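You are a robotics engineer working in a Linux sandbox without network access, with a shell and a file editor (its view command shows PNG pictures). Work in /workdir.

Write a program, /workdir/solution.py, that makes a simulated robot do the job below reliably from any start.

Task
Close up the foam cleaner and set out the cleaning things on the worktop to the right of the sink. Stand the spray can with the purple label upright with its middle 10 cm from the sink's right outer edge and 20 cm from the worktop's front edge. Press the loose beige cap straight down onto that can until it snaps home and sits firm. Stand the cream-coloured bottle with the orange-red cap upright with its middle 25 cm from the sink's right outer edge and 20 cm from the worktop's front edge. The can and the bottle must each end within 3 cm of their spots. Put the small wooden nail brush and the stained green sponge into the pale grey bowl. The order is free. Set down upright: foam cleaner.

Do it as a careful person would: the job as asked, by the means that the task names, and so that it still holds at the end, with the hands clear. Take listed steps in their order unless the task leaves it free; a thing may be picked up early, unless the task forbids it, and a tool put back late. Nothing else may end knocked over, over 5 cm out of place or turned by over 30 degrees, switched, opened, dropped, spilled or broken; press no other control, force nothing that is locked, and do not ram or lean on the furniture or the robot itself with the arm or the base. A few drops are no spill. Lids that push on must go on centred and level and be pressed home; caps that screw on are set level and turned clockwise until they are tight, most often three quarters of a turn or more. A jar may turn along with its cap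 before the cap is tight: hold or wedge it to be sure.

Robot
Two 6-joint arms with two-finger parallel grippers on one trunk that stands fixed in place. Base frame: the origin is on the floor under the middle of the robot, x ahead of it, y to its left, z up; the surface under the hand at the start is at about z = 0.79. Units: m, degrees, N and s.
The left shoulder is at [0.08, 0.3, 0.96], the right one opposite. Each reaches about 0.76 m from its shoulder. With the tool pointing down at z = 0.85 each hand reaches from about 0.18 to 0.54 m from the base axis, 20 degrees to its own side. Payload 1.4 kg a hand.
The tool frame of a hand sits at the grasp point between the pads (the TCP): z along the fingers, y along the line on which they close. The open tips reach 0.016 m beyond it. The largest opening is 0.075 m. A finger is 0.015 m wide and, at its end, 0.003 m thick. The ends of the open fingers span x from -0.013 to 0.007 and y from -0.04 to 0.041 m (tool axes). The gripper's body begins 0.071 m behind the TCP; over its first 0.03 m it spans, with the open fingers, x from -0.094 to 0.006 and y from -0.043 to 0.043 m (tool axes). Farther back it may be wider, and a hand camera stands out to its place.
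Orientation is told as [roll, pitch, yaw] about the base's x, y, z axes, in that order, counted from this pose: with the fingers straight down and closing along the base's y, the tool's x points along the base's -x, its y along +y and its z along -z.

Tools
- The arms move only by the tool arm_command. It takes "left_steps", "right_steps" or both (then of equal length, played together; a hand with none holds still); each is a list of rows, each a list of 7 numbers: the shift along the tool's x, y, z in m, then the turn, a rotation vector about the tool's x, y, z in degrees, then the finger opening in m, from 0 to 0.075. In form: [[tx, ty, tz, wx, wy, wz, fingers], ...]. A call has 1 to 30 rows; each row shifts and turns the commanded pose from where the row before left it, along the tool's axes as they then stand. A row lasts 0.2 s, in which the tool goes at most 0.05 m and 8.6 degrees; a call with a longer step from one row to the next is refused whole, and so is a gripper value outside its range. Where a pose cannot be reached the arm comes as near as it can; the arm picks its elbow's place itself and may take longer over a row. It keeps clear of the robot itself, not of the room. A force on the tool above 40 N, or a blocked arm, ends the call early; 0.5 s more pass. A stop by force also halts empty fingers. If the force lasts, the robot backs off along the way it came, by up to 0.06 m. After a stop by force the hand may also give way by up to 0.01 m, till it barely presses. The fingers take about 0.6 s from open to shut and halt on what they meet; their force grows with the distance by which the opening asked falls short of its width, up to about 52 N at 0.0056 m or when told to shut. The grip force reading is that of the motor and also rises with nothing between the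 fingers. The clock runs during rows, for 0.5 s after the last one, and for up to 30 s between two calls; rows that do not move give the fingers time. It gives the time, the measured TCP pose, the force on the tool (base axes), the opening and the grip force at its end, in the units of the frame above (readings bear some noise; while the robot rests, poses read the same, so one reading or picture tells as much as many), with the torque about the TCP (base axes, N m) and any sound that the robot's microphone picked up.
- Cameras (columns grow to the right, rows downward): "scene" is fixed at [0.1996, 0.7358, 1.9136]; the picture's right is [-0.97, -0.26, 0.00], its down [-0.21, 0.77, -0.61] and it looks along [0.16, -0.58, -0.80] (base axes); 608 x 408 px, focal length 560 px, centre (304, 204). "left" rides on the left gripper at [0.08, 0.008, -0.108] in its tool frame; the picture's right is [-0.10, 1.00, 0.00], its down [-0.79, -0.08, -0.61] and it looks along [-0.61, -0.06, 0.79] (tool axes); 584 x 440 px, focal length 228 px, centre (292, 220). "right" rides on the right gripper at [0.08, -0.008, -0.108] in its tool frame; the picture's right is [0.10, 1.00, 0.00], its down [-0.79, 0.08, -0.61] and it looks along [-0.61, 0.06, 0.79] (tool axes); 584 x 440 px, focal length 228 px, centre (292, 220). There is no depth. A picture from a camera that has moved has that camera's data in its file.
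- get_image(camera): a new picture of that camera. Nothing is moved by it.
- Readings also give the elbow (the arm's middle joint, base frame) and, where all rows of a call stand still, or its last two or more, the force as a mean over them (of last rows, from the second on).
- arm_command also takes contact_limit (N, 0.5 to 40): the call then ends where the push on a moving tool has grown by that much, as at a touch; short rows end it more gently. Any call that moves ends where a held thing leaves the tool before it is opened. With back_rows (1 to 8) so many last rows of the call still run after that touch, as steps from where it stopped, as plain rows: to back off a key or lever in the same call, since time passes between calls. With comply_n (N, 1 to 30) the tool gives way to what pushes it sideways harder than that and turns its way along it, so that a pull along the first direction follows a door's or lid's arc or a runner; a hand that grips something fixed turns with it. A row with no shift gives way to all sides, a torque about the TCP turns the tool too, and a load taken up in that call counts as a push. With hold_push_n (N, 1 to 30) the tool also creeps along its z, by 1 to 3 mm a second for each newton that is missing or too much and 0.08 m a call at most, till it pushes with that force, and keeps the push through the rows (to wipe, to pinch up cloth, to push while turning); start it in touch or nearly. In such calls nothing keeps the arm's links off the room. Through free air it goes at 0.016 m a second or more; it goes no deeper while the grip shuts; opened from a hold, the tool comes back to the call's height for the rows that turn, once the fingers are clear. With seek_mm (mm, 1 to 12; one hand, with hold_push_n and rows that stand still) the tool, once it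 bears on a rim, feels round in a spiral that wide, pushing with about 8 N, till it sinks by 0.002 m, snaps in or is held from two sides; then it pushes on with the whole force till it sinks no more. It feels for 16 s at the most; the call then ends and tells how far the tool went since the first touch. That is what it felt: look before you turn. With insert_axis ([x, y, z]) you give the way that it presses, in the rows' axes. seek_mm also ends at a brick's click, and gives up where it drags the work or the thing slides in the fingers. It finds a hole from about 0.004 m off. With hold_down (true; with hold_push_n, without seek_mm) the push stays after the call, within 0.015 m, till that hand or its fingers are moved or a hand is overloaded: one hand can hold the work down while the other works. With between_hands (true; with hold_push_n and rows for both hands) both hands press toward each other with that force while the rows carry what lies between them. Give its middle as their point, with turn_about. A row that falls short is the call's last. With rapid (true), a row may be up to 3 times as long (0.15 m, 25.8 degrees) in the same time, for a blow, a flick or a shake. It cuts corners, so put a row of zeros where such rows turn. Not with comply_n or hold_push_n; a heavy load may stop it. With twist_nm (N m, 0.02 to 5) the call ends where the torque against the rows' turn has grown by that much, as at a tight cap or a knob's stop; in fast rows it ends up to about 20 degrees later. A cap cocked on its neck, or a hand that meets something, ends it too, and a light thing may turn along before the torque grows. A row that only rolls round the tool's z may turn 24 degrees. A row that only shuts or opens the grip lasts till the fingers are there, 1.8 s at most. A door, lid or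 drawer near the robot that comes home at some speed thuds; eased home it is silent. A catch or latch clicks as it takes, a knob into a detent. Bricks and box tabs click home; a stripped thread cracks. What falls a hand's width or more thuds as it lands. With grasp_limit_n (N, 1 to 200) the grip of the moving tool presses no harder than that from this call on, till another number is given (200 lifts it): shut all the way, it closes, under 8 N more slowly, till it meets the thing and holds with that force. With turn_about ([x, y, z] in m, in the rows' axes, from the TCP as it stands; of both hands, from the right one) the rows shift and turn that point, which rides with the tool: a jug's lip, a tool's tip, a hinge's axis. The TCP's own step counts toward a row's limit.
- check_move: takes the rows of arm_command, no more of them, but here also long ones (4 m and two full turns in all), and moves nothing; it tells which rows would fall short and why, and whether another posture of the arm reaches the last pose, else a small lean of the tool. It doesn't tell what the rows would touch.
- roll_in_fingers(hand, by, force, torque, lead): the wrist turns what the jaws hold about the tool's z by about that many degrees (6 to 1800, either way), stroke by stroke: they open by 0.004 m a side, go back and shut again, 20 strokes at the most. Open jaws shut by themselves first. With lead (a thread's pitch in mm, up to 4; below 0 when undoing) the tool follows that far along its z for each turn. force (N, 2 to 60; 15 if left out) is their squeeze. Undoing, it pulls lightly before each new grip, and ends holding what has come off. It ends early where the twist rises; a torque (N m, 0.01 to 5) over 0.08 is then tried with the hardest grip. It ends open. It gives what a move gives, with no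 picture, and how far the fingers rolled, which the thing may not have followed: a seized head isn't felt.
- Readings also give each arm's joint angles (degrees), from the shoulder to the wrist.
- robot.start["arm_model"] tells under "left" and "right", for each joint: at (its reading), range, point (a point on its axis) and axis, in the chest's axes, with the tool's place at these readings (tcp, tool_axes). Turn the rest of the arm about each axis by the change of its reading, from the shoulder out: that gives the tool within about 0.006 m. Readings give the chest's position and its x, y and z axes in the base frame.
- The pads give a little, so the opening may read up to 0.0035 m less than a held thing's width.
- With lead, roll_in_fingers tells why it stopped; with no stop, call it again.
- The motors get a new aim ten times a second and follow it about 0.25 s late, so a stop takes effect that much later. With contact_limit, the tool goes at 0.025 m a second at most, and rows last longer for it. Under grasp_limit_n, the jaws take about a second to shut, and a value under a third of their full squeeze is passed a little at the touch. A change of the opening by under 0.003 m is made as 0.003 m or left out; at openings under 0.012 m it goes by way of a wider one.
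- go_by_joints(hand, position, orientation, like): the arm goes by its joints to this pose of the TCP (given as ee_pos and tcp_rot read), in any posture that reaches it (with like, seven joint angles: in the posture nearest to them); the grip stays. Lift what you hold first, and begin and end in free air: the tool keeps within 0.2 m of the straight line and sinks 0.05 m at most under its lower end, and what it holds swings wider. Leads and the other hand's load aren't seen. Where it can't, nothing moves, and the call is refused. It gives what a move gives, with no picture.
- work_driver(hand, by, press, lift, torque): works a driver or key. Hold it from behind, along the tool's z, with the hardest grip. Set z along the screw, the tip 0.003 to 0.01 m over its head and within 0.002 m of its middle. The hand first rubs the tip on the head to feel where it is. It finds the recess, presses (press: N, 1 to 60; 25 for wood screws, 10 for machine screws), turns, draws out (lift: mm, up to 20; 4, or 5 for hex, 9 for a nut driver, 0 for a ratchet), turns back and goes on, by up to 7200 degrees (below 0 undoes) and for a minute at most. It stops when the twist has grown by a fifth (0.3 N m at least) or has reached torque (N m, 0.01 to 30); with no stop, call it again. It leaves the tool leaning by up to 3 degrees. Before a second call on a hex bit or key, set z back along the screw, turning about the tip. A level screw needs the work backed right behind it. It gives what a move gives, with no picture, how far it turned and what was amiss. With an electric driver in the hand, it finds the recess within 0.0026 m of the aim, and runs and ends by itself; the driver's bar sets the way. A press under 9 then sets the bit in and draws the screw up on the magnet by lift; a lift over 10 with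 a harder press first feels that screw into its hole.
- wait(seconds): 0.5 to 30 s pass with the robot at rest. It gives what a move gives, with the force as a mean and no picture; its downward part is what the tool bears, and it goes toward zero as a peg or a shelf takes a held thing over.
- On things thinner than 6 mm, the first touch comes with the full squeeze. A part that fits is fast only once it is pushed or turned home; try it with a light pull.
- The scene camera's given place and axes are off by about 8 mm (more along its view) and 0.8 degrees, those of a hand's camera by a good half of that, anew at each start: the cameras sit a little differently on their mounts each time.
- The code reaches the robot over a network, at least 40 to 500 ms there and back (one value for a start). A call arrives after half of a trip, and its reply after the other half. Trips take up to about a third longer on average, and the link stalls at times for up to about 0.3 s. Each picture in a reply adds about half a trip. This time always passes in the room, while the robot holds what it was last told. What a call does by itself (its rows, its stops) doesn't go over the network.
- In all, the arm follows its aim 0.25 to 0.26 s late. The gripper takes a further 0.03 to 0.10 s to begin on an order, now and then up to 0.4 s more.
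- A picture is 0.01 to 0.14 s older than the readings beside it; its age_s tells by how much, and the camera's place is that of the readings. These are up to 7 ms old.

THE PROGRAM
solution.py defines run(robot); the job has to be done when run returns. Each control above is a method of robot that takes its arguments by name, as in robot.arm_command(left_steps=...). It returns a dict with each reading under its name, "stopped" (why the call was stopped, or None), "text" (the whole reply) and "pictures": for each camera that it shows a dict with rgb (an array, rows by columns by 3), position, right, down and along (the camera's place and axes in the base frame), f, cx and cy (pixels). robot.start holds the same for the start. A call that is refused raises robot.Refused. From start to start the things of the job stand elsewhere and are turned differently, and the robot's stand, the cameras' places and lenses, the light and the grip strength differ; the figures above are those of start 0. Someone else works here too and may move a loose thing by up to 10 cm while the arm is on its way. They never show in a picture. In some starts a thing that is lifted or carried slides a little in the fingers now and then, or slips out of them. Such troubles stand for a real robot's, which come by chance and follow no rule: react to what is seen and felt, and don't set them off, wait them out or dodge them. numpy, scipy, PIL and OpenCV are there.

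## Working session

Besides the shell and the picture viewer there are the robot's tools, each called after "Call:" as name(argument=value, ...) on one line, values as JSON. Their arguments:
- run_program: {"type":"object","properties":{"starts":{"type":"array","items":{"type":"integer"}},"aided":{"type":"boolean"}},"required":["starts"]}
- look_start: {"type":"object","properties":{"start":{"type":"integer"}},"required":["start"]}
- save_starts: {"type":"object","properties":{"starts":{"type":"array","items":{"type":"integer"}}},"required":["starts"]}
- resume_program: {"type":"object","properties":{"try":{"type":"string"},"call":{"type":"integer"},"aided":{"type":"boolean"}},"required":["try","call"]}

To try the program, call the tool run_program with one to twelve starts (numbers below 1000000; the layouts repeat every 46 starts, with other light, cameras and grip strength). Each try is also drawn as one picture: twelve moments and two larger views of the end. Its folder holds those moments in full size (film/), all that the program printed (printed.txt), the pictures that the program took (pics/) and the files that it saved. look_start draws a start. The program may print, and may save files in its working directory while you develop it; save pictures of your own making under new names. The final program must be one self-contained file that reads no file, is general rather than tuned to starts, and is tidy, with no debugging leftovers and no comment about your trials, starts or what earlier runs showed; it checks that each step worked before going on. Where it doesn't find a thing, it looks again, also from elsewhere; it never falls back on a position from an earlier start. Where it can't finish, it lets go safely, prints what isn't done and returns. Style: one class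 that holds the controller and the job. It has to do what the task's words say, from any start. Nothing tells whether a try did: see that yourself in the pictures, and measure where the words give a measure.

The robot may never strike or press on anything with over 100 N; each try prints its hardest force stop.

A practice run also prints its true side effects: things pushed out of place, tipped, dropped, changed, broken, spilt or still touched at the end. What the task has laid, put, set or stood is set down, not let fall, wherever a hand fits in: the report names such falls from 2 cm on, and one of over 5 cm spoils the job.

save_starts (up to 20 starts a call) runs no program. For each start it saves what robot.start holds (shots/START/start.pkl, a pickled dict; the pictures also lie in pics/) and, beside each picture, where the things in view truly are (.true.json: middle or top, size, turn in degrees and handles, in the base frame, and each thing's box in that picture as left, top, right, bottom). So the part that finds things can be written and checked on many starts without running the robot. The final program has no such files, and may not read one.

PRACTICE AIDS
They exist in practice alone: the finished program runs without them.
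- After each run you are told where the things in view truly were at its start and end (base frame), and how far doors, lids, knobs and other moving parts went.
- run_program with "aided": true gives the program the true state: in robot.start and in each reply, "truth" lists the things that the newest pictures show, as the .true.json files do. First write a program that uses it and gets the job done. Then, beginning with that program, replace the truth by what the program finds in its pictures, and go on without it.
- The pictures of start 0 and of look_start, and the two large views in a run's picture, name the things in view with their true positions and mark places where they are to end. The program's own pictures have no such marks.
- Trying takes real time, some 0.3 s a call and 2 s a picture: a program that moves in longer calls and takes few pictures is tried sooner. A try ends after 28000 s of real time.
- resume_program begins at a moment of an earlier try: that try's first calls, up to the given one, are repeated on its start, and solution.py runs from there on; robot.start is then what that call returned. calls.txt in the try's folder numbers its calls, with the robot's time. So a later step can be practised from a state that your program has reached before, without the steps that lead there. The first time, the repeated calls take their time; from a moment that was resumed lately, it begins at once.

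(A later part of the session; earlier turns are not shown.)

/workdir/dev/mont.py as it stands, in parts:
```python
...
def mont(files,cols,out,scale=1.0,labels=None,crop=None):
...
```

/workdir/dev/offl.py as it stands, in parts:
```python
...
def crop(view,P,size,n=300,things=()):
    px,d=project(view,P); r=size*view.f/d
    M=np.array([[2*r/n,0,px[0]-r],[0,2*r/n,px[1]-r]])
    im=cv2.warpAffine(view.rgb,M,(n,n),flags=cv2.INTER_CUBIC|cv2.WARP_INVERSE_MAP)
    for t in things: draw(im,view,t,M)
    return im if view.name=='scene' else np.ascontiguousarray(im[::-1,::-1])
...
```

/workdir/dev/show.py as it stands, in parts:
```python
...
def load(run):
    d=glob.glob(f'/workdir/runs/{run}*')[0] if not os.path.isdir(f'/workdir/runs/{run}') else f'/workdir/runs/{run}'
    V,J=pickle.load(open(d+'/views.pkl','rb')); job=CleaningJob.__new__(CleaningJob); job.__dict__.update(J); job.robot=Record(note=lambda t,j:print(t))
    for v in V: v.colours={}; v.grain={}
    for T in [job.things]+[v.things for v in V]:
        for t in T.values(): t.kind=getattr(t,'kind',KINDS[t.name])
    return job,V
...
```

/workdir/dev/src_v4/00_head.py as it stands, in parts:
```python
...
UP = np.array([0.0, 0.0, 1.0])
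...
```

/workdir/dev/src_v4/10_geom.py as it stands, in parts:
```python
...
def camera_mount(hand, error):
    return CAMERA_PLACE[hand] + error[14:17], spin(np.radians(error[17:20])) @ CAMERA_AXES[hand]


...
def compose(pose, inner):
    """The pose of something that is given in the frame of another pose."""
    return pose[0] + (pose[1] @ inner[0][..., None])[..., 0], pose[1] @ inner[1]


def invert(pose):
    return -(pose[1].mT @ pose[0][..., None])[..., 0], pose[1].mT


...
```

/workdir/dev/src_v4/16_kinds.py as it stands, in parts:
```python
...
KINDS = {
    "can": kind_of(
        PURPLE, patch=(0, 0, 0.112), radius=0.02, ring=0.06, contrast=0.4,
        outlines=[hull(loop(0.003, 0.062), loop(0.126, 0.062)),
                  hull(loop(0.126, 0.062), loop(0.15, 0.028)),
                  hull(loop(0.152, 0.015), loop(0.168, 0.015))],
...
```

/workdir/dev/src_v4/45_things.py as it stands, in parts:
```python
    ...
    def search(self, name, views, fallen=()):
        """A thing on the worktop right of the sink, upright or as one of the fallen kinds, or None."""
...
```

Call:
run_program(starts=[84,86,87,88,89,90,91,95,101,141,147])

```text
start 84: the program ran to its end; ended at 276 s after 160 calls; force stops 0; side effects: none; picture: runs/020_start84/film.png
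truly, at the start (base frame, m): foam cleaner can middle [0.593, -0.028, 0.865], turned -12.0 degrees; sink-side worktop top [0.44, -0.16, 0.79], turned -90.0 degrees; cream cleaner bottle middle [0.737, -0.061, 0.911], turned -98.0 degrees; nail brush middle [0.384, -0.409, 0.807], turned 31.0 degrees; cleaning bowl middle [0.628, -0.39, 0.824], turned 93.0 degrees; old scouring sponge middle [0.35, -0.25, 0.808]; used sediment cartridge middle [0.456, 0.25, 0.729], turned -89.0 degrees; used granular carbon cartridge middle [0.488, 0.195, 0.726], turned -90.0 degrees; foam can cap middle [0.35, -0.08, 0.813], turned -90.0 degrees; dish cloth middle [0.598, 0.361, 0.745], its own corners [[0.54, 0.398, 0.755], [0.653, 0.395, 0.754], [0.654, 0.35, 0.657], [0.542, 0.342, 0.657]], 25% lying open; used sediment cartridge middle [0.464, 0.107, 0.727], turned -90.0 degrees; used carbon block cartridge middle [0.527, 0.135, 0.725], turned -80.0 degrees; chopstick middle [0.65, -0.175, 0.905], turned -90.0 degrees; chopstick middle [0.664, -0.176, 0.905], turned -90.0 degrees; chopstick middle [0.678, -0.177, 0.904], turned -90.0 degrees; chopstick holder middle [0.674, -0.149, 0.865], turned -94.0 degrees
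truly, at the end (base frame, m): foam cleaner can middle [0.465, -0.089, 0.865], turned -10.0 degrees; cream cleaner bottle middle [0.473, -0.244, 0.911], turned -98.0 degrees; nail brush middle [0.624, -0.395, 0.825], turned -15.0 degrees; cleaning bowl middle [0.627, -0.391, 0.824], turned 95.0 degrees; old scouring sponge middle [0.632, -0.378, 0.857]; cream cleaner bottle cap middle [0.473, -0.244, 1.026], turned -98.0 degrees
truly, parts that move: foam can button slides from 0 (shut) to 3 (open) mm: -0 at the start, -0 to -0 on the way, -0 at the end; mixer spout turns from 0 (shut) to 80 (open) degrees: 0 at the start, 0 to 0 on the way, 0 at the end; top drawer slides from 0 (shut) to 400 (open) mm: 0 at the start, 0 to 0 on the way, 0 at the end; drinking tap lever turns from 0 (shut) to 90 (open) degrees: 90 at the start, 90 to 90 on the way, 90 at the end; mixer lever turns from 0 (shut) to 28 (open) degrees: 0 at the start, 0 to 0 on the way, 0 at the end

start 86: the program ran to its end; ended at 280 s after 158 calls; force stops 0; side effects: none; picture: runs/020_start86/film.png
truly, at the start (base frame, m): foam cleaner can middle [0.596, 0.226, 0.865], turned 32.0 degrees; sink-side worktop top [0.39, 0.09, 0.79], turned -90.0 degrees; cream cleaner bottle middle [0.687, 0.189, 0.911], turned -98.0 degrees; nail brush middle [0.268, -0.101, 0.807], turned -129.0 degrees; cleaning bowl middle [0.537, -0.17, 0.824], turned 117.0 degrees; old scouring sponge middle [0.3, 0.0, 0.808]; used sediment cartridge middle [0.414, 0.357, 0.727], turned -90.0 degrees; foam can cap middle [0.3, 0.17, 0.813], turned -90.0 degrees; used carbon block cartridge middle [0.477, 0.385, 0.725], turned -80.0 degrees; used granular carbon cartridge middle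 [0.438, 0.445, 0.726], turned -90.0 degrees; foam can button middle [0.596, 0.226, 0.951], slid to -0.0 (shut 0.0, open 0.003); used sediment cartridge middle [0.406, 0.5, 0.729], turned -89.0 degrees; adjustable spanner middle [0.63, -0.43, 0.798], turned -78.0 degrees; chopstick holder middle [0.624, 0.101, 0.865], turned -94.0 degrees; chopstick middle [0.6, 0.075, 0.905], turned -90.0 degrees; chopstick middle [0.614, 0.074, 0.905], turned -90.0 degrees
truly, at the end (base frame, m): foam cleaner can middle [0.417, 0.159, 0.865], turned -4.0 degrees; sink-side worktop top [0.39, 0.09, 0.79], turned -90.0 degrees; cream cleaner bottle middle [0.429, 0.002, 0.912], turned -99.0 degrees; nail brush middle [0.531, -0.166, 0.826], turned -133.0 degrees; cleaning bowl middle [0.537, -0.17, 0.824], turned 117.0 degrees; old scouring sponge middle [0.553, -0.183, 0.855]; used sediment cartridge middle [0.406, 0.5, 0.729], turned -89.0 degrees; bottle brush middle [0.35, -0.8, 0.822], turned -90.0 degrees; used granular carbon cartridge middle [0.438, 0.445, 0.726], turned -90.0 degrees; used sediment cartridge middle [0.414, 0.357, 0.727], turned -90.0 degrees; foam can cap middle [0.416, 0.159, 0.944], turned -91.0 degrees; used carbon block cartridge middle [0.477, 0.385, 0.725], turned -80.0 degrees; dish cloth middle [0.548, 0.611, 0.745], its own corners [[0.49, 0.648, 0.755], [0.603, 0.645, 0.754], [0.604, 0.6, 0.657], [0.492, 0.592, 0.657]], 25% lying open
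truly, parts that move: foam can button slides from 0 (shut) to 3 (open) mm: -0 at the start, -0 to -0 on the way, -0 at the end; top drawer slides from 0 (shut) to 400 (open) mm: 0 at the start, 0 to 0 on the way, 0 at the end; drinking tap lever turns from 0 (shut) to 90 (open) degrees: 90 at the start, 90 to 90 on the way, 90 at the end

start 87: the program ran to its end; ended at 307 s after 168 calls; force stops 0; side effects: none; picture: runs/020_start87/film.png
truly, at the start (base frame, m): foam cleaner can middle [0.594, 0.16, 0.865], turned 150.0 degrees; sink-side worktop top [0.44, 0.04, 0.79], turned -90.0 degrees; cream cleaner bottle middle [0.737, 0.139, 0.911], turned -98.0 degrees; nail brush middle [0.362, -0.164, 0.807], turned 96.0 degrees; cleaning bowl middle [0.506, -0.343, 0.824], turned 77.0 degrees; old scouring sponge middle [0.35, -0.05, 0.808]; used sediment cartridge middle [0.464, 0.307, 0.727], turned -90.0 degrees; foam can cap middle [0.35, 0.12, 0.813], turned -90.0 degrees; used granular carbon cartridge middle [0.488, 0.395, 0.726], turned -90.0 degrees; used carbon block cartridge middle [0.527, 0.335, 0.725], turned -80.0 degrees; used sediment cartridge middle [0.456, 0.45, 0.729], turned -89.0 degrees; foam can button middle [0.594, 0.16, 0.951], slid to -0.0 (shut 0.0, open 0.003); adjustable spanner middle [0.68, -0.48, 0.798], turned -78.0 degrees; dish cloth middle [0.598, 0.561, 0.745], its own corners [[0.54, 0.598, 0.755], [0.653, 0.595, 0.754], [0.654, 0.55, 0.657], [0.542, 0.542, 0.657]], 25% lying open; drinking tap lever middle [0.751, 0.243, 0.829], turned to 90.0 degrees (shut 0.0, open 90.0); chopstick holder middle [0.674, 0.051, 0.865], turned -94.0 degrees
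truly, at the end (base frame, m): foam cleaner can middle [0.468, 0.11, 0.865], turned 157.0 degrees; cream cleaner bottle middle [0.471, -0.04, 0.911], turned -98.0 degrees; nail brush middle [0.499, -0.342, 0.826], turned 82.0 degrees; cleaning bowl middle [0.506, -0.343, 0.824], turned 77.0 degrees; old scouring sponge middle [0.526, -0.347, 0.855]; bottle brush middle [0.4, -0.85, 0.822], turned -90.0 degrees
truly, parts that move: foam can button slides from 0 (shut) to 3 (open) mm: -0 at the start, -0 to -0 on the way, -0 at the end; drinking tap lever turns from 0 (shut) to 90 (open) degrees: 90 at the start, 90 to 90 on the way, 90 at the end; top drawer slides from 0 (shut) to 400 (open) mm: 0 at the start, 0 to 0 on the way, 0 at the end

start 88: the program ran to its end; ended at 305 s after 168 calls; force stops 0; side effects: none; picture: runs/020_start88/film.png
truly, at the start (base frame, m): foam cleaner can middle [0.553, -0.122, 0.865], turned 31.0 degrees; sink-side worktop top [0.44, -0.16, 0.79], turned -90.0 degrees; cream cleaner bottle middle [0.737, -0.061, 0.911], turned -98.0 degrees; nail brush middle [0.354, -0.534, 0.807], turned -23.0 degrees; cleaning bowl middle [0.544, -0.394, 0.824], turned 15.0 degrees; old scouring sponge middle [0.35, -0.25, 0.808]; used sediment cartridge middle [0.456, 0.25, 0.729], turned -89.0 degrees; used granular carbon cartridge middle [0.488, 0.195, 0.726], turned -90.0 degrees; foam can cap middle [0.35, -0.08, 0.813], turned -90.0 degrees; foam can button middle [0.553, -0.122, 0.951], slid to -0.0 (shut 0.0, open 0.003); dish cloth middle [0.598, 0.361, 0.745], its own corners [[0.54, 0.398, 0.755], [0.653, 0.395, 0.754], [0.654, 0.35, 0.657], [0.542, 0.342, 0.657]], 25% lying open; used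 sediment cartridge middle [0.464, 0.107, 0.727], turned -90.0 degrees; used carbon block cartridge middle [0.527, 0.135, 0.725], turned -80.0 degrees; chopstick middle [0.65, -0.175, 0.905], turned -90.0 degrees; chopstick middle [0.664, -0.176, 0.905], turned -90.0 degrees; chopstick middle [0.678, -0.177, 0.904], turned -90.0 degrees
truly, at the end (base frame, m): foam cleaner can middle [0.469, -0.091, 0.865], turned 53.0 degrees; sink-side worktop top [0.44, -0.16, 0.79], turned -90.0 degrees; cream cleaner bottle middle [0.476, -0.233, 0.911], turned -95.0 degrees; nail brush middle [0.542, -0.4, 0.826], turned -18.0 degrees; cleaning bowl middle [0.544, -0.394, 0.824], turned 15.0 degrees; old scouring sponge middle [0.551, -0.378, 0.857]; cream cleaner bottle cap middle [0.476, -0.233, 1.026], turned -95.0 degrees
truly, parts that move: foam can button slides from 0 (shut) to 3 (open) mm: -0 at the start, -0 to -0 on the way, -0 at the end; mixer lever turns from 0 (shut) to 28 (open) degrees: 0 at the start, 0 to 0 on the way, 0 at the end; mixer spout turns from 0 (shut) to 80 (open) degrees: 0 at the start, 0 to 0 on the way, 0 at the end; top drawer slides from 0 (shut) to 400 (open) mm: 0 at the start, 0 to 0 on the way, 0 at the end; middle drawer slides from 0 (shut) to 400 (open) mm: 0 at the start, 0 to 0 on the way, 0 at the end; drinking tap lever turns from 0 (shut) to 90 (open) degrees: 90 at the start, 90 to 90 on the way, 90 at the end

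start 89: the program ran to its end; ended at 440 s after 194 calls; force stops 0; side effects: none; picture: runs/020_start89/film.png
truly, at the start (base frame, m): foam cleaner can middle [0.637, 0.065, 0.865], turned -88.0 degrees; sink-side worktop top [0.44, -0.06, 0.79], turned -90.0 degrees; cream cleaner bottle middle [0.737, 0.039, 0.911], turned -98.0 degrees; nail brush middle [0.377, -0.268, 0.807], turned 98.0 degrees; cleaning bowl middle [0.531, -0.41, 0.824], turned 4.0 degrees; old scouring sponge middle [0.35, -0.15, 0.808]; used sediment cartridge middle [0.456, 0.35, 0.729], turned -89.0 degrees; used granular carbon cartridge middle [0.488, 0.295, 0.726], turned -90.0 degrees; used sediment cartridge middle [0.464, 0.207, 0.727], turned -90.0 degrees; used carbon block cartridge middle [0.527, 0.235, 0.725], turned -80.0 degrees; dish cloth middle [0.598, 0.461, 0.745], its own corners [[0.54, 0.498, 0.755], [0.653, 0.495, 0.754], [0.654, 0.45, 0.657], [0.542, 0.442, 0.657]], 25% lying open; foam can cap middle [0.35, 0.02, 0.813], turned -90.0 degrees; chopstick middle [0.65, -0.075, 0.905], turned -90.0 degrees; foam can button middle [0.637, 0.065, 0.951], slid to -0.0 (shut 0.0, open 0.003); chopstick middle [0.664, -0.076, 0.905], turned -90.0 degrees; used filter membrane middle [0.587, 0.425, 0.622], turned -90.0 degrees
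truly, at the end (base frame, m): foam cleaner can middle [0.477, 0.013, 0.865], turned -123.0 degrees; cream cleaner bottle middle [0.462, -0.139, 0.911], turned -99.0 degrees; nail brush middle [0.524, -0.407, 0.826], turned 59.0 degrees; cleaning bowl middle [0.531, -0.41, 0.824], turned 4.0 degrees; old scouring sponge middle [0.548, -0.42, 0.855]
truly, parts that move: foam can button slides from 0 (shut) to 3 (open) mm: -0 at the start, -0 to -0 on the way, -0 at the end; mixer lever turns from 0 (shut) to 28 (open) degrees: 0 at the start, 0 to 0 on the way, 0 at the end; top drawer slides from 0 (shut) to 400 (open) mm: 0 at the start, 0 to 0 on the way, 0 at the end; tank cupboard door turns from 0 (shut) to 110 (open) degrees: 0 at the start, 0 to 0 on the way, 0 at the end; drinking tap lever turns from 0 (shut) to 90 (open) degrees: 90 at the start, 90 to 90 on the way, 90 at the end
A try to put the brush into the bowl has failed: stopped in row 11 (right hand): the held thing left the tool.

start 90: the program ran to its end; ended at 352 s after 172 calls; force stops 0; side effects: none; picture: runs/020_start90/film.png
truly, at the start (base frame, m): foam cleaner can middle [0.584, -0.024, 0.865], turned -138.0 degrees; sink-side worktop top [0.44, -0.16, 0.79], turned -90.0 degrees; cream cleaner bottle middle [0.737, -0.061, 0.911], turned -98.0 degrees; nail brush middle [0.35, -0.37, 0.807], turned 106.0 degrees; cleaning bowl middle [0.499, -0.407, 0.824], turned -109.0 degrees; old scouring sponge middle [0.35, -0.25, 0.808]; used sediment cartridge middle [0.456, 0.25, 0.729], turned -89.0 degrees; used granular carbon cartridge middle [0.488, 0.195, 0.726], turned -90.0 degrees; foam can cap middle [0.35, -0.08, 0.813], turned -90.0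 degrees; dish cloth middle [0.598, 0.361, 0.745], its own corners [[0.54, 0.398, 0.755], [0.653, 0.395, 0.754], [0.654, 0.35, 0.657], [0.542, 0.342, 0.657]], 25% lying open; used sediment cartridge middle [0.464, 0.107, 0.727], turned -90.0 degrees; used carbon block cartridge middle [0.527, 0.135, 0.725], turned -80.0 degrees; chopstick middle [0.65, -0.175, 0.905], turned -90.0 degrees; chopstick middle [0.664, -0.176, 0.905], turned -90.0 degrees; chopstick middle [0.678, -0.177, 0.904], turned -90.0 degrees; chopstick holder middle [0.674, -0.149, 0.865], turned -94.0 degrees
truly, at the end (base frame, m): foam cleaner can middle [0.466, -0.09, 0.865], turned -134.0 degrees; cream cleaner bottle middle [0.474, -0.238, 0.911], turned -94.0 degrees; nail brush middle [0.493, -0.41, 0.826], turned 112.0 degrees; cleaning bowl middle [0.499, -0.407, 0.824], turned -109.0 degrees; old scouring sponge middle [0.513, -0.401, 0.86]; cream cleaner bottle cap middle [0.474, -0.238, 1.026], turned -94.0 degrees
truly, parts that move: foam can button slides from 0 (shut) to 3 (open) mm: -0 at the start, -0 to -0 on the way, -0 at the end; mixer lever turns from 0 (shut) to 28 (open) degrees: 0 at the start, 0 to 0 on the way, 0 at the end; mixer spout turns from 0 (shut) to 80 (open) degrees: 0 at the start, 0 to 0 on the way, 0 at the end; top drawer slides from 0 (shut) to 400 (open) mm: 0 at the start, 0 to 0 on the way, 0 at the end; tank cupboard door turns from 0 (shut) to 110 (open) degrees: 0 at the start, 0 to 0 on the way, 0 at the end; drinking tap lever turns from 0 (shut) to 90 (open) degrees: 90 at the start, 90 to 90 on the way, 90 at the end

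start 91: the program ran to its end; ended at 340 s after 182 calls; force stops 0; side effects: none; picture: runs/020_start91/film.png
truly, at the start (base frame, m): foam cleaner can middle [0.569, -0.06, 0.865], turned 30.0 degrees; sink-side worktop top [0.44, -0.11, 0.79], turned -90.0 degrees; cream cleaner bottle middle [0.737, -0.011, 0.911], turned -98.0 degrees; nail brush middle [0.365, -0.501, 0.807], turned -107.0 degrees; cleaning bowl middle [0.528, -0.344, 0.824], turned 16.0 degrees; old scouring sponge middle [0.35, -0.2, 0.808]; used sediment cartridge middle [0.456, 0.3, 0.729], turned -89.0 degrees; used granular carbon cartridge middle [0.488, 0.245, 0.726], turned -90.0 degrees; used sediment cartridge middle [0.464, 0.157, 0.727], turned -90.0 degrees; used carbon block cartridge middle [0.527, 0.185, 0.725], turned -80.0 degrees; foam can cap middle [0.35, -0.03, 0.813], turned -90.0 degrees; foam can button middle [0.569, -0.06, 0.951], slid to -0.0 (shut 0.0, open 0.003); chopstick middle [0.65, -0.125, 0.905], turned -90.0 degrees; chopstick middle [0.664, -0.126, 0.905], turned -90.0 degrees; chopstick middle [0.678, -0.127, 0.904], turned -90.0 degrees; used filter membrane middle [0.587, 0.375, 0.622], turned -90.0 degrees
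truly, at the end (base frame, m): foam cleaner can middle [0.468, -0.041, 0.865], turned 38.0 degrees; cream cleaner bottle middle [0.467, -0.195, 0.911], turned -106.0 degrees; nail brush middle [0.524, -0.345, 0.825], turned -72.0 degrees; cleaning bowl middle [0.528, -0.344, 0.824], turned 16.0 degrees; old scouring sponge middle [0.542, -0.341, 0.858]; cream cleaner bottle cap middle [0.467, -0.195, 1.026], turned -106.0 degrees
truly, parts that move: foam can button slides from 0 (shut) to 3 (open) mm: -0 at the start, -0 to -0 on the way, -0 at the end; mixer spout turns from 0 (shut) to 80 (open) degrees: 0 at the start, 0 to 0 on the way, 0 at the end; top drawer slides from 0 (shut) to 400 (open) mm: 0 at the start, 0 to 0 on the way, 0 at the end; drinking tap lever turns from 0 (shut) to 90 (open) degrees: 90 at the start, 90 to 90 on the way, 90 at the end

start 95: the program ran to its end; ended at 1038 s after 432 calls; force stops 0; side effects: none; picture: runs/020_start95/film.png
truly, at the start (base frame, m): foam cleaner can middle [0.774, -0.174, 0.865], turned 126.0 degrees; sink-side worktop top [0.44, -0.16, 0.79], turned -90.0 degrees; cream cleaner bottle middle [0.737, -0.061, 0.911], turned -98.0 degrees; nail brush middle [0.371, -0.38, 0.807], turned 37.0 degrees; cleaning bowl middle [0.603, -0.442, 0.824], turned -111.0 degrees; old scouring sponge middle [0.35, -0.25, 0.808]; used sediment cartridge middle [0.456, 0.25, 0.729], turned -89.0 degrees; used granular carbon cartridge middle [0.488, 0.195, 0.726], turned -90.0 degrees; foam can cap middle [0.35, -0.08, 0.813], turned -90.0 degrees; dish cloth middle [0.598, 0.361, 0.745], its own corners [[0.54, 0.398, 0.755], [0.653, 0.395, 0.754], [0.654, 0.35, 0.657], [0.542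, 0.342, 0.657]], 25% lying open; used sediment cartridge middle [0.464, 0.107, 0.727], turned -90.0 degrees; used carbon block cartridge middle [0.527, 0.135, 0.725], turned -80.0 degrees; chopstick middle [0.65, -0.175, 0.905], turned -90.0 degrees; chopstick middle [0.664, -0.176, 0.905], turned -90.0 degrees; chopstick middle [0.678, -0.177, 0.904], turned -90.0 degrees; chopstick holder middle [0.674, -0.149, 0.865], turned -94.0 degrees
truly, at the end (base frame, m): foam cleaner can middle [0.467, -0.092, 0.865], turned 125.0 degrees; sink-side worktop top [0.44, -0.16, 0.79], turned -90.0 degrees; cream cleaner bottle middle [0.465, -0.239, 0.911], turned -101.0 degrees; nail brush middle [0.601, -0.451, 0.826], turned -11.0 degrees; cleaning bowl middle [0.603, -0.442, 0.824], turned -111.0 degrees; old scouring sponge middle [0.606, -0.426, 0.855]; cream cleaner bottle cap middle [0.465, -0.239, 1.026], turned -101.0 degrees
truly, parts that move: mixer lever turns from 0 (shut) to 28 (open) degrees: 0 at the start, 0 to 0 on the way, 0 at the end; mixer spout turns from 0 (shut) to 80 (open) degrees: 0 at the start, 0 to 0 on the way, 0 at the end; foam can button slides from 0 (shut) to 3 (open) mm: -0 at the start, -0 to 3 on the way, -0 at the end; top drawer slides from 0 (shut) to 400 (open) mm: 0 at the start, 0 to 0 on the way, 0 at the end; tank cupboard door turns from 0 (shut) to 110 (open) degrees: 0 at the start, 0 to 0 on the way, 0 at the end; drinking tap lever turns from 0 (shut) to 90 (open) degrees: 90 at the start, 90 to 90 on the way, 90 at the end
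A try to press the cap onto the can has failed: stopped in row 6 (right hand): the arm was blocked (hand on something outside).
A try to press the cap onto the can has failed: the cap was not found.
A try to press the cap onto the can has failed: the cap was not found.
A try to press the cap onto the can has failed: the cap was not found.
A try to press the cap onto the can has failed: the cap was not found.
A try to press the cap onto the can has failed: the cap was not found.
Not done: press the cap onto the can.

start 101: the program ran to its end; ended at 722 s after 361 calls; force stops 1, the hardest at 233 N; side effects: none; picture: runs/020_start101/film.png
truly, at the start (base frame, m): foam cleaner can middle [0.786, -0.16, 0.865], turned -157.0 degrees; sink-side worktop top [0.44, -0.16, 0.79], turned -90.0 degrees; cream cleaner bottle middle [0.737, -0.061, 0.911], turned -98.0 degrees; nail brush middle [0.392, -0.4, 0.807], turned -111.0 degrees; cleaning bowl middle [0.57, -0.416, 0.824], turned 172.0 degrees; old scouring sponge middle [0.35, -0.25, 0.808]; used sediment cartridge middle [0.456, 0.25, 0.729], turned -89.0 degrees; used granular carbon cartridge middle [0.488, 0.195, 0.726], turned -90.0 degrees; foam can cap middle [0.35, -0.08, 0.813], turned -90.0 degrees; dish cloth middle [0.598, 0.361, 0.745], its own corners [[0.54, 0.398, 0.755], [0.653, 0.395, 0.754], [0.654, 0.35, 0.657], [0.542, 0.342, 0.657]], 25% lying open; used sediment cartridge middle [0.464, 0.107, 0.727], turned -90.0 degrees; used carbon block cartridge middle [0.527, 0.135, 0.725], turned -80.0 degrees; chopstick middle [0.65, -0.175, 0.905], turned -90.0 degrees; chopstick middle [0.664, -0.176, 0.905], turned -90.0 degrees; chopstick middle [0.678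, -0.177, 0.904], turned -90.0 degrees; mixer lever middle [0.716, 0.312, 0.876], turned to 0.0 degrees (shut 0.0, open 28.0)
truly, at the end (base frame, m): foam cleaner can middle [0.466, -0.092, 0.865], turned -141.0 degrees; sink-side worktop top [0.44, -0.16, 0.79], turned -90.0 degrees; cream cleaner bottle middle [0.464, -0.24, 0.911], turned -96.0 degrees; nail brush middle [0.565, -0.406, 0.827], turned -151.0 degrees; cleaning bowl middle [0.57, -0.416, 0.824], turned 172.0 degrees; old scouring sponge middle [0.578, -0.433, 0.854]; cream cleaner bottle cap middle [0.464, -0.24, 1.026], turned -96.0 degrees
truly, parts that move: mixer lever turns from 0 (shut) to 28 (open) degrees: 0 at the start, 0 to 0 on the way, 0 at the end; mixer spout turns from 0 (shut) to 80 (open) degrees: 0 at the start, 0 to 0 on the way, 0 at the end; foam can button slides from 0 (shut) to 3 (open) mm: -0 at the start, -0 to 1.3 on the way, -0 at the end; top drawer slides from 0 (shut) to 400 (open) mm: 0 at the start, 0 to 0 on the way, 0 at the end; tank cupboard door turns from 0 (shut) to 110 (open) degrees: 0 at the start, 0 to 0 on the way, 0 at the end; drinking tap lever turns from 0 (shut) to 90 (open) degrees: 90 at the start, 90 to 90 on the way, 90 at the end
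A try to press the cap onto the can has failed: stopped in row 6 (right hand): the force on the tool passed its limit at 233 N (the readings are from after the stop).
A try to press the cap onto the can has failed: the cap was not found.
A try to press the cap onto the can has failed: the cap was not found.
A try to press the cap onto the can has failed: the cap was not found.
A try to press the cap onto the can has failed: the cap was not found.
A try to press the cap onto the can has failed: the cap was not found.
Not done: press the cap onto the can.

start 141: the program ran to its end; ended at 481 s after 240 calls; force stops 0; side effects: chopstick was pushed out of place; picture: runs/020_start141/film.png
truly, at the start (base frame, m): foam cleaner can middle [0.774, -0.174, 0.865], turned 126.0 degrees; sink-side worktop top [0.44, -0.16, 0.79], turned -90.0 degrees; cream cleaner bottle middle [0.737, -0.061, 0.911], turned -98.0 degrees; nail brush middle [0.371, -0.38, 0.807], turned 37.0 degrees; cleaning bowl middle [0.603, -0.442, 0.824], turned -111.0 degrees; old scouring sponge middle [0.35, -0.25, 0.808]; used sediment cartridge middle [0.456, 0.25, 0.729], turned -89.0 degrees; used granular carbon cartridge middle [0.488, 0.195, 0.726], turned -90.0 degrees; foam can cap middle [0.35, -0.08, 0.813], turned -90.0 degrees; dish cloth middle [0.598, 0.361, 0.745], its own corners [[0.54, 0.398, 0.755], [0.653, 0.395, 0.754], [0.654, 0.35, 0.657], [0.542, 0.342, 0.657]], 25% lying open; used sediment cartridge middle [0.464, 0.107, 0.727], turned -90.0 degrees; used carbon block cartridge middle [0.527, 0.135, 0.725], turned -80.0 degrees; chopstick middle [0.65, -0.175, 0.905], turned -90.0 degrees; chopstick middle [0.664, -0.176, 0.905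], turned -90.0 degrees; chopstick middle [0.678, -0.177, 0.904], turned -90.0 degrees; chopstick holder middle [0.674, -0.149, 0.865], turned -94.0 degrees
truly, at the end (base frame, m): foam cleaner can middle [0.471, -0.09, 0.865], turned 137.0 degrees; sink-side worktop top [0.44, -0.16, 0.79], turned -90.0 degrees; cream cleaner bottle middle [0.469, -0.239, 0.911], turned -96.0 degrees; nail brush middle [0.6, -0.45, 0.826], turned -18.0 degrees; cleaning bowl middle [0.602, -0.444, 0.824], turned -107.0 degrees; old scouring sponge middle [0.607, -0.429, 0.86]; cream cleaner bottle cap middle [0.469, -0.239, 1.026], turned -96.0 degrees
truly, parts that move: mixer lever turns from 0 (shut) to 28 (open) degrees: 0 at the start, 0 to 0 on the way, 0 at the end; mixer spout turns from 0 (shut) to 80 (open) degrees: 0 at the start, 0 to 0 on the way, 0 at the end; foam can button slides from 0 (shut) to 3 (open) mm: -0 at the start, -0 to -0 on the way, -0 at the end; top drawer slides from 0 (shut) to 400 (open) mm: 0 at the start, 0 to 0 on the way, 0 at the end; tank cupboard door turns from 0 (shut) to 110 (open) degrees: 0 at the start, 0 to 0 on the way, 0 at the end; drinking tap lever turns from 0 (shut) to 90 (open) degrees: 90 at the start, 90 to 90 on the way, 90 at the end
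A try to put the chopstick holder back has failed: stopped in row 14 (right hand): the held thing left the tool.

start 147: the program ran to its end; ended at 402 s after 223 calls; force stops 0; side effects: none; picture: runs/020_start147/film.png
truly, at the start (base frame, m): foam cleaner can middle [0.786, -0.16, 0.865], turned -157.0 degrees; sink-side worktop top [0.44, -0.16, 0.79], turned -90.0 degrees; cream cleaner bottle middle [0.737, -0.061, 0.911], turned -98.0 degrees; nail brush middle [0.392, -0.4, 0.807], turned -111.0 degrees; cleaning bowl middle [0.57, -0.416, 0.824], turned 172.0 degrees; old scouring sponge middle [0.35, -0.25, 0.808]; used sediment cartridge middle [0.456, 0.25, 0.729], turned -89.0 degrees; used granular carbon cartridge middle [0.488, 0.195, 0.726], turned -90.0 degrees; foam can cap middle [0.35, -0.08, 0.813], turned -90.0 degrees; dish cloth middle [0.598, 0.361, 0.745], its own corners [[0.54, 0.398, 0.755], [0.653, 0.395, 0.754], [0.654, 0.35, 0.657], [0.542, 0.342, 0.657]], 25% lying open; used sediment cartridge middle [0.464, 0.107, 0.727], turned -90.0 degrees; used carbon block cartridge middle [0.527, 0.135, 0.725], turned -80.0 degrees; chopstick middle [0.65, -0.175, 0.905], turned -90.0 degrees; chopstick middle [0.664, -0.176, 0.905], turned -90.0 degrees; chopstick middle [0.678, -0.177, 0.904], turned -90.0 degrees; chopstick holder middle [0.674, -0.149, 0.865], turned -94.0 degrees
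truly, at the end (base frame, m): foam cleaner can middle [0.468, -0.094, 0.865], turned -144.0 degrees; sink-side worktop top [0.44, -0.16, 0.79], turned -90.0 degrees; cream cleaner bottle middle [0.474, -0.245, 0.911], turned -95.0 degrees; nail brush middle [0.563, -0.418, 0.826], turned -55.0 degrees; cleaning bowl middle [0.569, -0.416, 0.824], turned 173.0 degrees; old scouring sponge middle [0.582, -0.408, 0.859]; cream cleaner bottle cap middle [0.474, -0.245, 1.026], turned -95.0 degrees
truly, parts that move: mixer lever turns from 0 (shut) to 28 (open) degrees: 0 at the start, 0 to 0 on the way, 0 at the end; mixer spout turns from 0 (shut) to 80 (open) degrees: 0 at the start, 0 to 0 on the way, 0 at the end; foam can button slides from 0 (shut) to 3 (open) mm: -0 at the start, -0 to -0 on the way, -0 at the end; top drawer slides from 0 (shut) to 400 (open) mm: 0 at the start, 0 to 0 on the way, 0 at the end; tank cupboard door turns from 0 (shut) to 110 (open) degrees: 0 at the start, 0 to 0 on the way, 0 at the end; drinking tap lever turns from 0 (shut) to 90 (open) degrees: 90 at the start, 90 to 90 on the way, 90 at the end
```

```bash
cd /workdir; for s in 95 101; do echo "=== $s"; n=$(grep -n TROUBLE runs/020_start$s/notes.txt | head -1 | cut -d: -f1); sed -n "$((n-16)),$((n+22))p" runs/020_start$s/notes.txt | cut -c1-135 | sed -E 's/ +/ /g'; done; tail -qn1 runs/020_*/notes.txt
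```

```text
=== 95
166|53 settle [ 0.2 -0.2 -0.6 0.1 -0.1 0.1]
167|53 lower 5.00 0.04 [1.3, 0.6, 2.3]
168|53 lower 10.00 1.15 [3.4, 1.8, 3.4]
169|53 release cap [469.6 -93. 919.1] 0.43
172|53 locate 276 [ 0. -1.1 -0.2 -0. -0. -0.1]
172|54 recheck cap [5.5 4. 0. ] 0.25 0.86 1.23
173|54 travel right [464.8 -95.8 998.6] room [41. 14.6 14.6]
174|54 settle [-1.3 -0.6 -0.7 0.2 0.2 0. ]
176|54 press 3 [-0.1 -0.2 10.4] [2.2, 1.0, 7.0] False
177|54 press 7 [-1.3 -0.8 10.2] [-1.1, -0.2, 9.7] False
178|54 press 11 [-4.2 -1.7 9.5] [-2.2, -1.0, 13.6] False
179|54 press 15 [-9.2 -5.3 6.9] [-4.5, -1.2, 18.2] False
180|54 press 19 [-22.8 -12.7 -3.2] [-4.5, -1.8, 21.7] False
181|54 press 23 [-23.9 -12.6 -8. ] [-2.5, -1.5, 24.8] False
182|54 press 27 [-24.6 -12.4 -7.7] [0.1, 0.1, 30.8] False
183|54 press 31 [-47.4 -26.9 -43.3] [-5.3, -3.9, 21.2] False
186|54 TROUBLE stopped in row 6 (right hand): the arm was blocked (hand on something outside)
190|55 GONE can 0.13 0.02 0.80
191|56 search can [495. -75. 790.] -150.15 0.00 0.11 0.38 0.29 1.06
191|56 travel right [ 395.2 -121.9 1006.8] room [-1.1 -1.1 54.2]
193|56 locate 215 [ 0.6 0.4 0.7 -0.1 -0.1 0.1]
193|57 search can [497. -74. 790.] 76.81 0.00 0.11 0.43 0.88 1.43
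193|57 travel right [ 210. -520. 1030.] room [54.2 47.7 47.7]
194|57 travel left [455.3 20. 983. ] room [47.1 47.1 65.1]
196|57 locate 159 [-0.8 0.2 0.6 0. 0. 0.3]
196|58 search can [496. -74. 790.] 95.31 0.00 0.11 0.43 0.82 1.41
196|58 GONE cap 0.10 0.03 0.78
197|59 search cap [773. -67.5 790. ] 111.31 0.00 0.04 0.24 0.39 1.00
197|59 travel left [557. 34.9 944.5] room [65.1 26.6 26.6]
199|59 locate 92 [ 0.1 0.3 -0.3 0. -0.1 -0.1]
199|60 search cap [498.9 -92.1 923. ] 0.00 0.00 0.04 0.11 0.07 0.41
199|60 travel left [ 210. 520. 1030.] room [26.6 26.6 47. ]
200|60 travel right [ 392.3 -152.4 1046. ] room [47.7 47.7 95.8]
202|60 locate 244 [ 0.4 -0.4 0.7 -0.1 -0.1 -0.3]
202|61 search cap [499. -92. 923.] 0.00 0.00 0.04 0.12 0.09 0.46
202|61 travel right [ 639.1 -287.1 984.5] room [95.8 15.7 15.7]
204|61 locate 34 [-0.5 0.7 0.1 -0.1 -0.1 0. ]
204|62 search cap [ 604.9 -105. 790. ] 98.08 0.00 0.04 0.12 0.28 0.56
204|62 travel right [ 551.8 -121.2 971.4] room [15.7 15.7 26.4]
=== 101
168|53 lower 5.00 2.90 [0.4, 0.1, 1.4]
169|53 lower 10.00 3.42 [-2.9, -1.4, 0.1]
170|53 release cap [472.1 -95.3 921. ] 0.47
173|53 locate 255 [-0.1 -0.2 -0. -0. -0. -0.1]
173|54 recheck cap [ 8.9 -0.8 0. ] 0.24 0.85 1.18
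174|54 travel right [468. -97.4 998.6] room [39.8 14.6 14.6]
175|54 settle [-1. -0.1 2.8 0.4 -0.4 -0.1]
176|54 settle [ 0.8 0.4 0.7 -0. -0. 0.2]
178|54 press 3 [ 0. 1.2 10.8] [-0.8, -1.3, 6.3] False
179|54 press 7 [-2.5 0. 9.8] [-1.9, -0.3, 10.2] False
180|54 press 11 [-8.2 -1. 7.2] [-4.4, -1.3, 13.1] False
181|54 press 15 [-11.4 -1.3 5.8] [-2.9, -0.5, 19.2] False
182|54 press 19 [-18.4 -4.3 -2.5] [-1.6, 0.4, 22.2] False
183|54 press 23 [-19.1 -4.8 -4.3] [-3.0, -0.5, 25.4] False
184|54 press 27 [-19.3 -4.8 -6.9] [-4.5, -1.1, 27.8] False
185|54 press 31 [-20. -5.3 -6.5] [-5.8, -1.2, 30.9] False
188|54 TROUBLE stopped in row 6 (right hand): the force on the tool passed its limit at 233 N (the readings are from after the stop)
192|55 GONE can 0.11 0.05 0.82
193|56 search can [509. -88. 790.] -167.83 0.00 0.11 0.37 0.14 0.99
193|56 travel right [ 398.3 -123.1 1006.8] room [-1.5 -1.5 53.2]
195|56 locate 224 [ 0.5 -0.3 0.7 -0. 0. -0. ]
195|57 search can [510. -88. 790.] 69.16 0.00 0.11 0.43 0.68 1.35
195|57 travel right [ 493.5 -189.5 983. ] room [53.2 29.9 29.9]
197|57 locate 137 [-0.2 0.7 0.2 -0.2 0. 0.1]
197|58 search can [509. -88. 790.] 101.67 0.00 0.11 0.45 0.77 1.43
197|58 GONE cap 0.10 0.06 0.73
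198|59 search cap [518.5 -56.5 923. ] 0.00 0.00 0.04 0.16 0.10 0.61
198|59 travel right [ 416.4 -141.3 1069.8] room [29.8 29.8 96.4]
200|59 locate 275 [ 0.7 -0.8 0.9 -0. -0. -0.2]
200|60 search cap [501. -96. 923.] 0.00 0.00 0.04 0.22 0.05 0.82
200|60 travel right [ 386.4 -55.1 1046. ] room [96.3 57.7 57.7]
202|60 locate 213 [ 0.4 0.1 -0.5 0. 0.2 -0. ]
202|61 search cap [563.1 -60.8 790. ] 160.94 0.00 0.04 0.11 0.16 0.45
202|61 travel right [ 640.9 -288.7 984.5] room [57.6 17.7 17.7]
204|61 locate 44 [-0.3 0.8 0. -0.1 -0.1 0. ]
204|62 search cap [544.4 -69.5 790. ] 159.99 0.00 0.04 0.16 0.17 0.64
204|62 travel right [ 210. -520. 1030.] room [17.7 17.7 45. ]
205|62 travel left [532.9 30.6 944.5] room [54.5 26.6 26.6]
207|62 locate 79 [-0.7 -0.7 1.6 -0.2 -0.2 0.1]
peak MB 337 cpu 75
peak MB 331 cpu 61
peak MB 337 cpu 44
peak MB 336 cpu 39
peak MB 337 cpu 39
peak MB 337 cpu 41
peak MB 336 cpu 38
peak MB 338 cpu 45
peak MB 341 cpu 38
peak MB 335 cpu 37
peak MB 355 cpu 93
```

```bash
cd /workdir; for s in 95 101; do echo "=== $s"; sed -n '/grip cap/,/release cap/p' runs/020_start$s/notes.txt | head -32 | grep -vE "locate|travel" | cut -c1-150 | sed -E 's/ +/ /g'; done; for f in runs/01[569]_*/notes.txt runs/020_*/notes.txt; do echo "${f:5:13} $(grep -A2 'release cap' $f | grep recheck | head -1| cut -d' ' -f4- | sed -E 's/ +/ /g') P3 $(grep 'press 3 ' $f | head -1 | sed -E 's/.*press 3 (\[[^]]*\]).*/\1/; s/ +/ /g') snap $(grep -m1 'press.*True' $f | sed -E 's/.*press ([0-9]+) (\[[^]]*\]).*/\1 \2/; s/ +/ /g') slid $(sed -n '/grip cap/,/release cap/p' $f | grep -c SLID)"; done
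```

```text
=== 95
148|47 grip cap right 1.18 32 [62. 29. 0. 0. 3.1]
150|48 recheck cap [0. 1. 0.] 0.29 0.94 1.40
151|48 settle [-0.8 -1.3 -1.4 -0.2 0.1 0.1]
152|49 recheck cap [0. 0. 0.] 0.27 0.89 1.33
153|49 settle [-0.5 -0.9 -1. -0.2 0. -0.2]
154|50 recheck cap [1.5 0. 0. ] 0.26 0.91 1.30
155|50 settle [-1.7 -0.8 -2. -0.2 0. -0.2]
156|50 settle [ 1.1 1. -0.3 0. -0.2 0.2]
157|50 gripped cap 53.40 2.40
158|50 lifted [ 0.1 -0.6 -0.9] [-0.7, 1.0, -3.1]
159|51 held cap 49.90 [ 0.6 0.2 -1.5] 28.82 0.26 slid [-0.9 -0.3 -1.8] 4.04 33.22 0.31
161|52 held cap 49.90 [ 0.5 0.2 -1.2] 35.91 0.33 slid [-1.4 -0.5 -0.7] 2.74 39.21 0.36
161|52 recheck can [0. 0. 0.] 0.40 0.53 1.21
162|52 settle [ 0.2 -0.4 -1. -0.1 0.3 0.1]
163|52 settle [-0.3 0.8 -0.1 0. -0.2 0.3]
164|53 held cap 58.90 [-2.3 -0.8 0.8] 33.35 0.28 slid [-5.4 -1.9 2.3] 0.59 42.38 0.36
164|53 recheck can [-0.4 0. 0. ] 0.42 0.91 1.41
165|53 settle [ 0. 0.2 2.5 0.2 -0.5 0.2]
166|53 settle [ 0.2 -0.2 -0.6 0.1 -0.1 0.1]
167|53 lower 5.00 0.04 [1.3, 0.6, 2.3]
168|53 lower 10.00 1.15 [3.4, 1.8, 3.4]
169|53 release cap [469.6 -93. 919.1] 0.43
215|68 grip cap right 1.19 32 [62. 29. 0. 0. 3.1]
=== 101
150|47 grip cap right 1.18 32 [62. 29. 0. 0. 3.1]
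152|48 recheck cap [0. 0. 0.] 0.28 0.89 1.35
153|48 settle [-0.4 -1.5 -1.4 -0.2 0.2 0. ]
154|49 recheck cap [0. 0. 0.] 0.27 0.90 1.34
155|49 settle [ 0.2 0.1 -0.9 -0.1 0. 0.1]
156|50 recheck cap [1.5 0. 0. ] 0.26 0.92 1.29
157|50 settle [ 0.1 -0.6 -1.2 -0.2 -0. 0. ]
158|50 gripped cap 53.70 2.10
159|50 lifted [ 1. -0.2 -2.4] [-0.3, 0.8, -2.6]
160|51 held cap 50.20 [0.8 0.3 0. ] 30.69 0.28 slid [ 0.3 0.1 -0.5] 3.15 32.92 0.30
162|52 held cap 50.20 [ 0.2 0.1 -0.7] 36.43 0.33 slid [-0.8 -0.4 -0. ] 1.87 36.92 0.34
162|52 recheck can [0. 1. 0.] 0.38 0.46 1.14
163|52 settle [ 1.9 -0.4 -3.2 -0.3 0.5 0.4]
164|52 settle [-0.4 0.2 -0.8 0.2 0.1 0.1]
165|52 settle [-0.2 0.5 0.9 0.4 -0.4 0.1]
166|53 held cap 59.60 [-1.9 -0.9 0.3] 29.54 0.25 slid [-4.5 -2.2 1.5] 1.44 39.65 0.34
166|53 recheck can [-0.4 -0.4 0. ] 0.42 0.84 1.39
167|53 settle [-0.7 -0. -0.5 0.2 -0.1 -0.1]
168|53 lower 5.00 2.90 [0.4, 0.1, 1.4]
169|53 lower 10.00 3.42 [-2.9, -1.4, 0.1]
170|53 release cap [472.1 -95.3 921. ] 0.47
212|65 grip cap right 1.19 32 [55. 29. 0. 0. 3.1]
015_start49/n [-4.5 0. 0. ] 0.39 0.88 1.76 P3 [1.8 2.1 1.2] snap 11 [2.4 2.2 1.4] slid 0
015_start53/n [0. 0. 0.] 0.30 0.87 1.43 P3 [-1.5 0. 3.8] snap 11 [-0.8 0. 4.4] slid 2
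015_start55/n [-4. -1. 0.] 0.40 0.93 1.80 P3 [0.2 0. 0.7] snap 3 [0.2 0. 0.7] slid 0
015_start56/n [-2.5 -2.5 0. ] 0.39 0.89 1.74 P3 [1.6 2.1 2.5] snap 15 [2.5 1.9 5.2] slid 0
015_start57/n [-5. -2.5 0. ] 0.38 0.90 1.73 P3 [-0.6 0.3 0.6] snap 11 [1. 0.4 0.2] slid 0
015_start61/n [-2.5 -2.5 0. ] 0.38 0.89 1.70 P3 [0.8 1. 0.9] snap 11 [1.9 0.5 0.9] slid 0
016_start63/n [0. 1. 0.] 0.37 0.87 1.67 P3 [-0.7 0.4 2.1] snap 11 [0.4 1. 1.4] slid 0
016_start64/n [ 5. -6. 0.] 0.15 0.78 0.85 P3 [ 2. -1.5 6.3] snap 27 [-8.1 6.6 -4.2] slid 0
016_start65/n [-2.5 0. 0. ] 0.40 0.90 1.78 P3 [1.8 0. 1. ] snap 11 [2.2 0.1 0.9] slid 0
016_start66/n [-3.5 3.5 0. ] 0.33 0.96 1.56 P3 [0.2 0.2 1.4] snap 3 [0.2 0.2 1.4] slid 1
016_start67/n [-4. 2.5 0. ] 0.31 0.92 1.47 P3 [ 1.4 -0.4 -0.2] snap 3 [ 1.4 -0.4 -0.2] slid 2
016_start68/n [-2.5 3.5 0. ] 0.33 0.92 1.55 P3 [ 2.1 -1.1 0.4] snap 11 [ 2.2 -1.6 0.8] slid 0
016_start69/n [-4.5 3.5 0. ] 0.34 0.95 1.59 P3 [ 0.1 0.8 -1.1] snap 3 [ 0.1 0.8 -1.1] slid 0
016_start70/n [-5. -1.5 0. ] 0.39 0.88 1.73 P3 [ 0.1 0. -0.6] snap 11 [ 0.3 0.6 -0.8] slid 0
016_start71/n [-6.5 2.5 0. ] 0.34 0.91 1.57 P3 [ 0.7 -0.4 1.1] snap 15 [ 2.1 -0.4 2.2] slid 0
016_start72/n [-5. 0. 0.] 0.38 0.85 1.68 P3 [0.7 0.3 1.3] snap 11 [0.9 0.5 1.3] slid 0
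016_start73/n [-3.5 2.5 0. ] 0.32 0.93 1.50 P3 [-0.4 -0.9 1.3] snap 11 [ 0.3 -2.2 1. ] slid 0
016_start74/n [-5.5 -1. 0. ] 0.40 0.89 1.78 P3 [ 0.3 -0.4 0.8] snap 11 [ 1.1 -0.3 0.9] slid 0
019_start75/n [-0.5 1.5 0. ] 0.31 0.96 1.50 P3 [ 2.3 -2.3 0.6] snap 3 [ 2.3 -2.3 0.6] slid 0
019_start76/n [-5. -2.5 0. ] 0.40 0.86 1.77 P3 [-0.9 0.1 0. ] snap 3 [-0.9 0.1 0. ] slid 0
019_start77/n [-3.4 1.8 0. ] 0.32 0.92 1.49 P3 [ 0.3 -0.5 1. ] snap 3 [ 0.3 -0.5 1. ] slid 2
019_start78/n [-4.6 -2.9 0. ] 0.38 0.92 1.72 P3 [ 0.2 1.3 -0.7] snap 11 [ 1. 1.8 -1.4] slid 1
019_start79/n [-2.5 0. 0. ] 0.34 0.91 1.57 P3 [ 1.5 -0.4 1.1] snap 3 [ 1.5 -0.4 1.1] slid 2
019_start80/n [-2.5 0. 0. ] 0.39 0.90 1.76 P3 [ 0.1 -1. 1.1] snap 11 [ 0.8 -0.3 1.1] slid 0
019_start81/n [0. 0. 0.] 0.32 0.90 1.50 P3 [ 1. -0.8 2.6] snap 11 [ 1.8 -0.7 2.1] slid 0
019_start82/n [-3.5 -2.5 0. ] 0.38 0.92 1.73 P3 [2. 0.7 1.4] snap 11 [2.6 1.5 1.6] slid 0
019_start83/n [-3.5 -1.5 0. ] 0.39 0.89 1.74 P3 [0.7 0.2 0.1] snap 11 [1.4 1.4 0.2] slid 1
019_start85/n [-0.5 1. 0. ] 0.39 0.93 1.78 P3 [-1.1 -1. 0.5] snap 3 [-1.1 -1. 0.5] slid 0
019_start95/n [-5. -5. 0.] 0.28 0.90 1.36 P3  snap  slid 1
020_start101/ [ 8.9 -0.8 0. ] 0.24 0.85 1.18 P3 [ 0. 1.2 10.8] snap  slid 1
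020_start141/ [-6. -2.5 0. ] 0.39 0.93 1.78 P3 [0.7 0.9 0.7] snap 3 [0.7 0.9 0.7] slid 0
020_start147/ [-3.5 -1. 0. ] 0.40 0.95 1.81 P3 [4.2 2.2 0.1] snap 11 [5.2 1.8 0.6] slid 0
020_start84/n [-5. -1. 0.] 0.38 0.93 1.74 P3 [0.3 0. 0.7] snap 3 [0.3 0. 0.7] slid 0
020_start86/n [-6. 0. 0.] 0.35 0.92 1.60 P3 [ 0.5 -1. 0.2] snap 3 [ 0.5 -1. 0.2] slid 0
020_start87/n [-5. 2.5 0. ] 0.32 0.92 1.50 P3 [ 0.9 0. -0.7] snap 3 [ 0.9 0. -0.7] slid 1
020_start88/n [-3.5 -2. 0. ] 0.39 0.91 1.76 P3 [2.4 0.9 1.6] snap 3 [2.4 0.9 1.6] slid 0
020_start89/n [-3.5 3.5 0. ] 0.31 0.91 1.48 P3 [ 1. -1.8 0.2] snap 3 [ 1. -1.8 0.2] slid 0
020_start90/n [-6.5 -2.5 0. ] 0.39 0.86 1.74 P3 [0.3 0.6 0. ] snap 11 [ 0.9 1.2 -0.3] slid 0
020_start91/n [-5. -2.5 0. ] 0.39 0.90 1.77 P3 [ 2.1 0.5 -1. ] snap 3 [ 2.1 0.5 -1. ] slid 0
020_start95/n [5.5 4. 0. ] 0.25 0.86 1.23 P3 [-0.1 -0.2 10.4] snap  slid 0
```

```bash
cd /workdir/dev; cat > t_cap.py <<'EOF'
from show import *
import re
ims=[];lab=[]
for run in sys.argv[1:]:
    job,V=load(run); N=open(f'/workdir/runs/{run}/notes.txt').read()
    k=int(re.search(r'\|(\d+) release cap',N)[1])
    for i in (k-2,k-1,k,k+1):
        v=V[i]; T=[]
        if i<=k:
            a=V[i+1].arms[v.name].held if i<k else v.arms[v.name].held
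            tool=compose((v.place,v.axes),invert(camera_mount(v.name,v.arms[v.name].error))); p,R=compose(tool,(a.place,a.axes))
            T=[Record(name='cap',kind=KINDS['cap'],place=p,axes=R)]; P=p+0.01*UP
        else: P=v.things['cap'].place; T=[v.things['cap']]
        ims.append(crop(v,P,0.065,300,T+[V[i+1].things['can']])); lab.append(run[9:]+' %d'%i)
mont(ims,4,'/tmp/m.png',1,labels=lab)
EOF
python3 t_cap.py 020_start95 020_start101 020_start147
```

```text
(no output)
```

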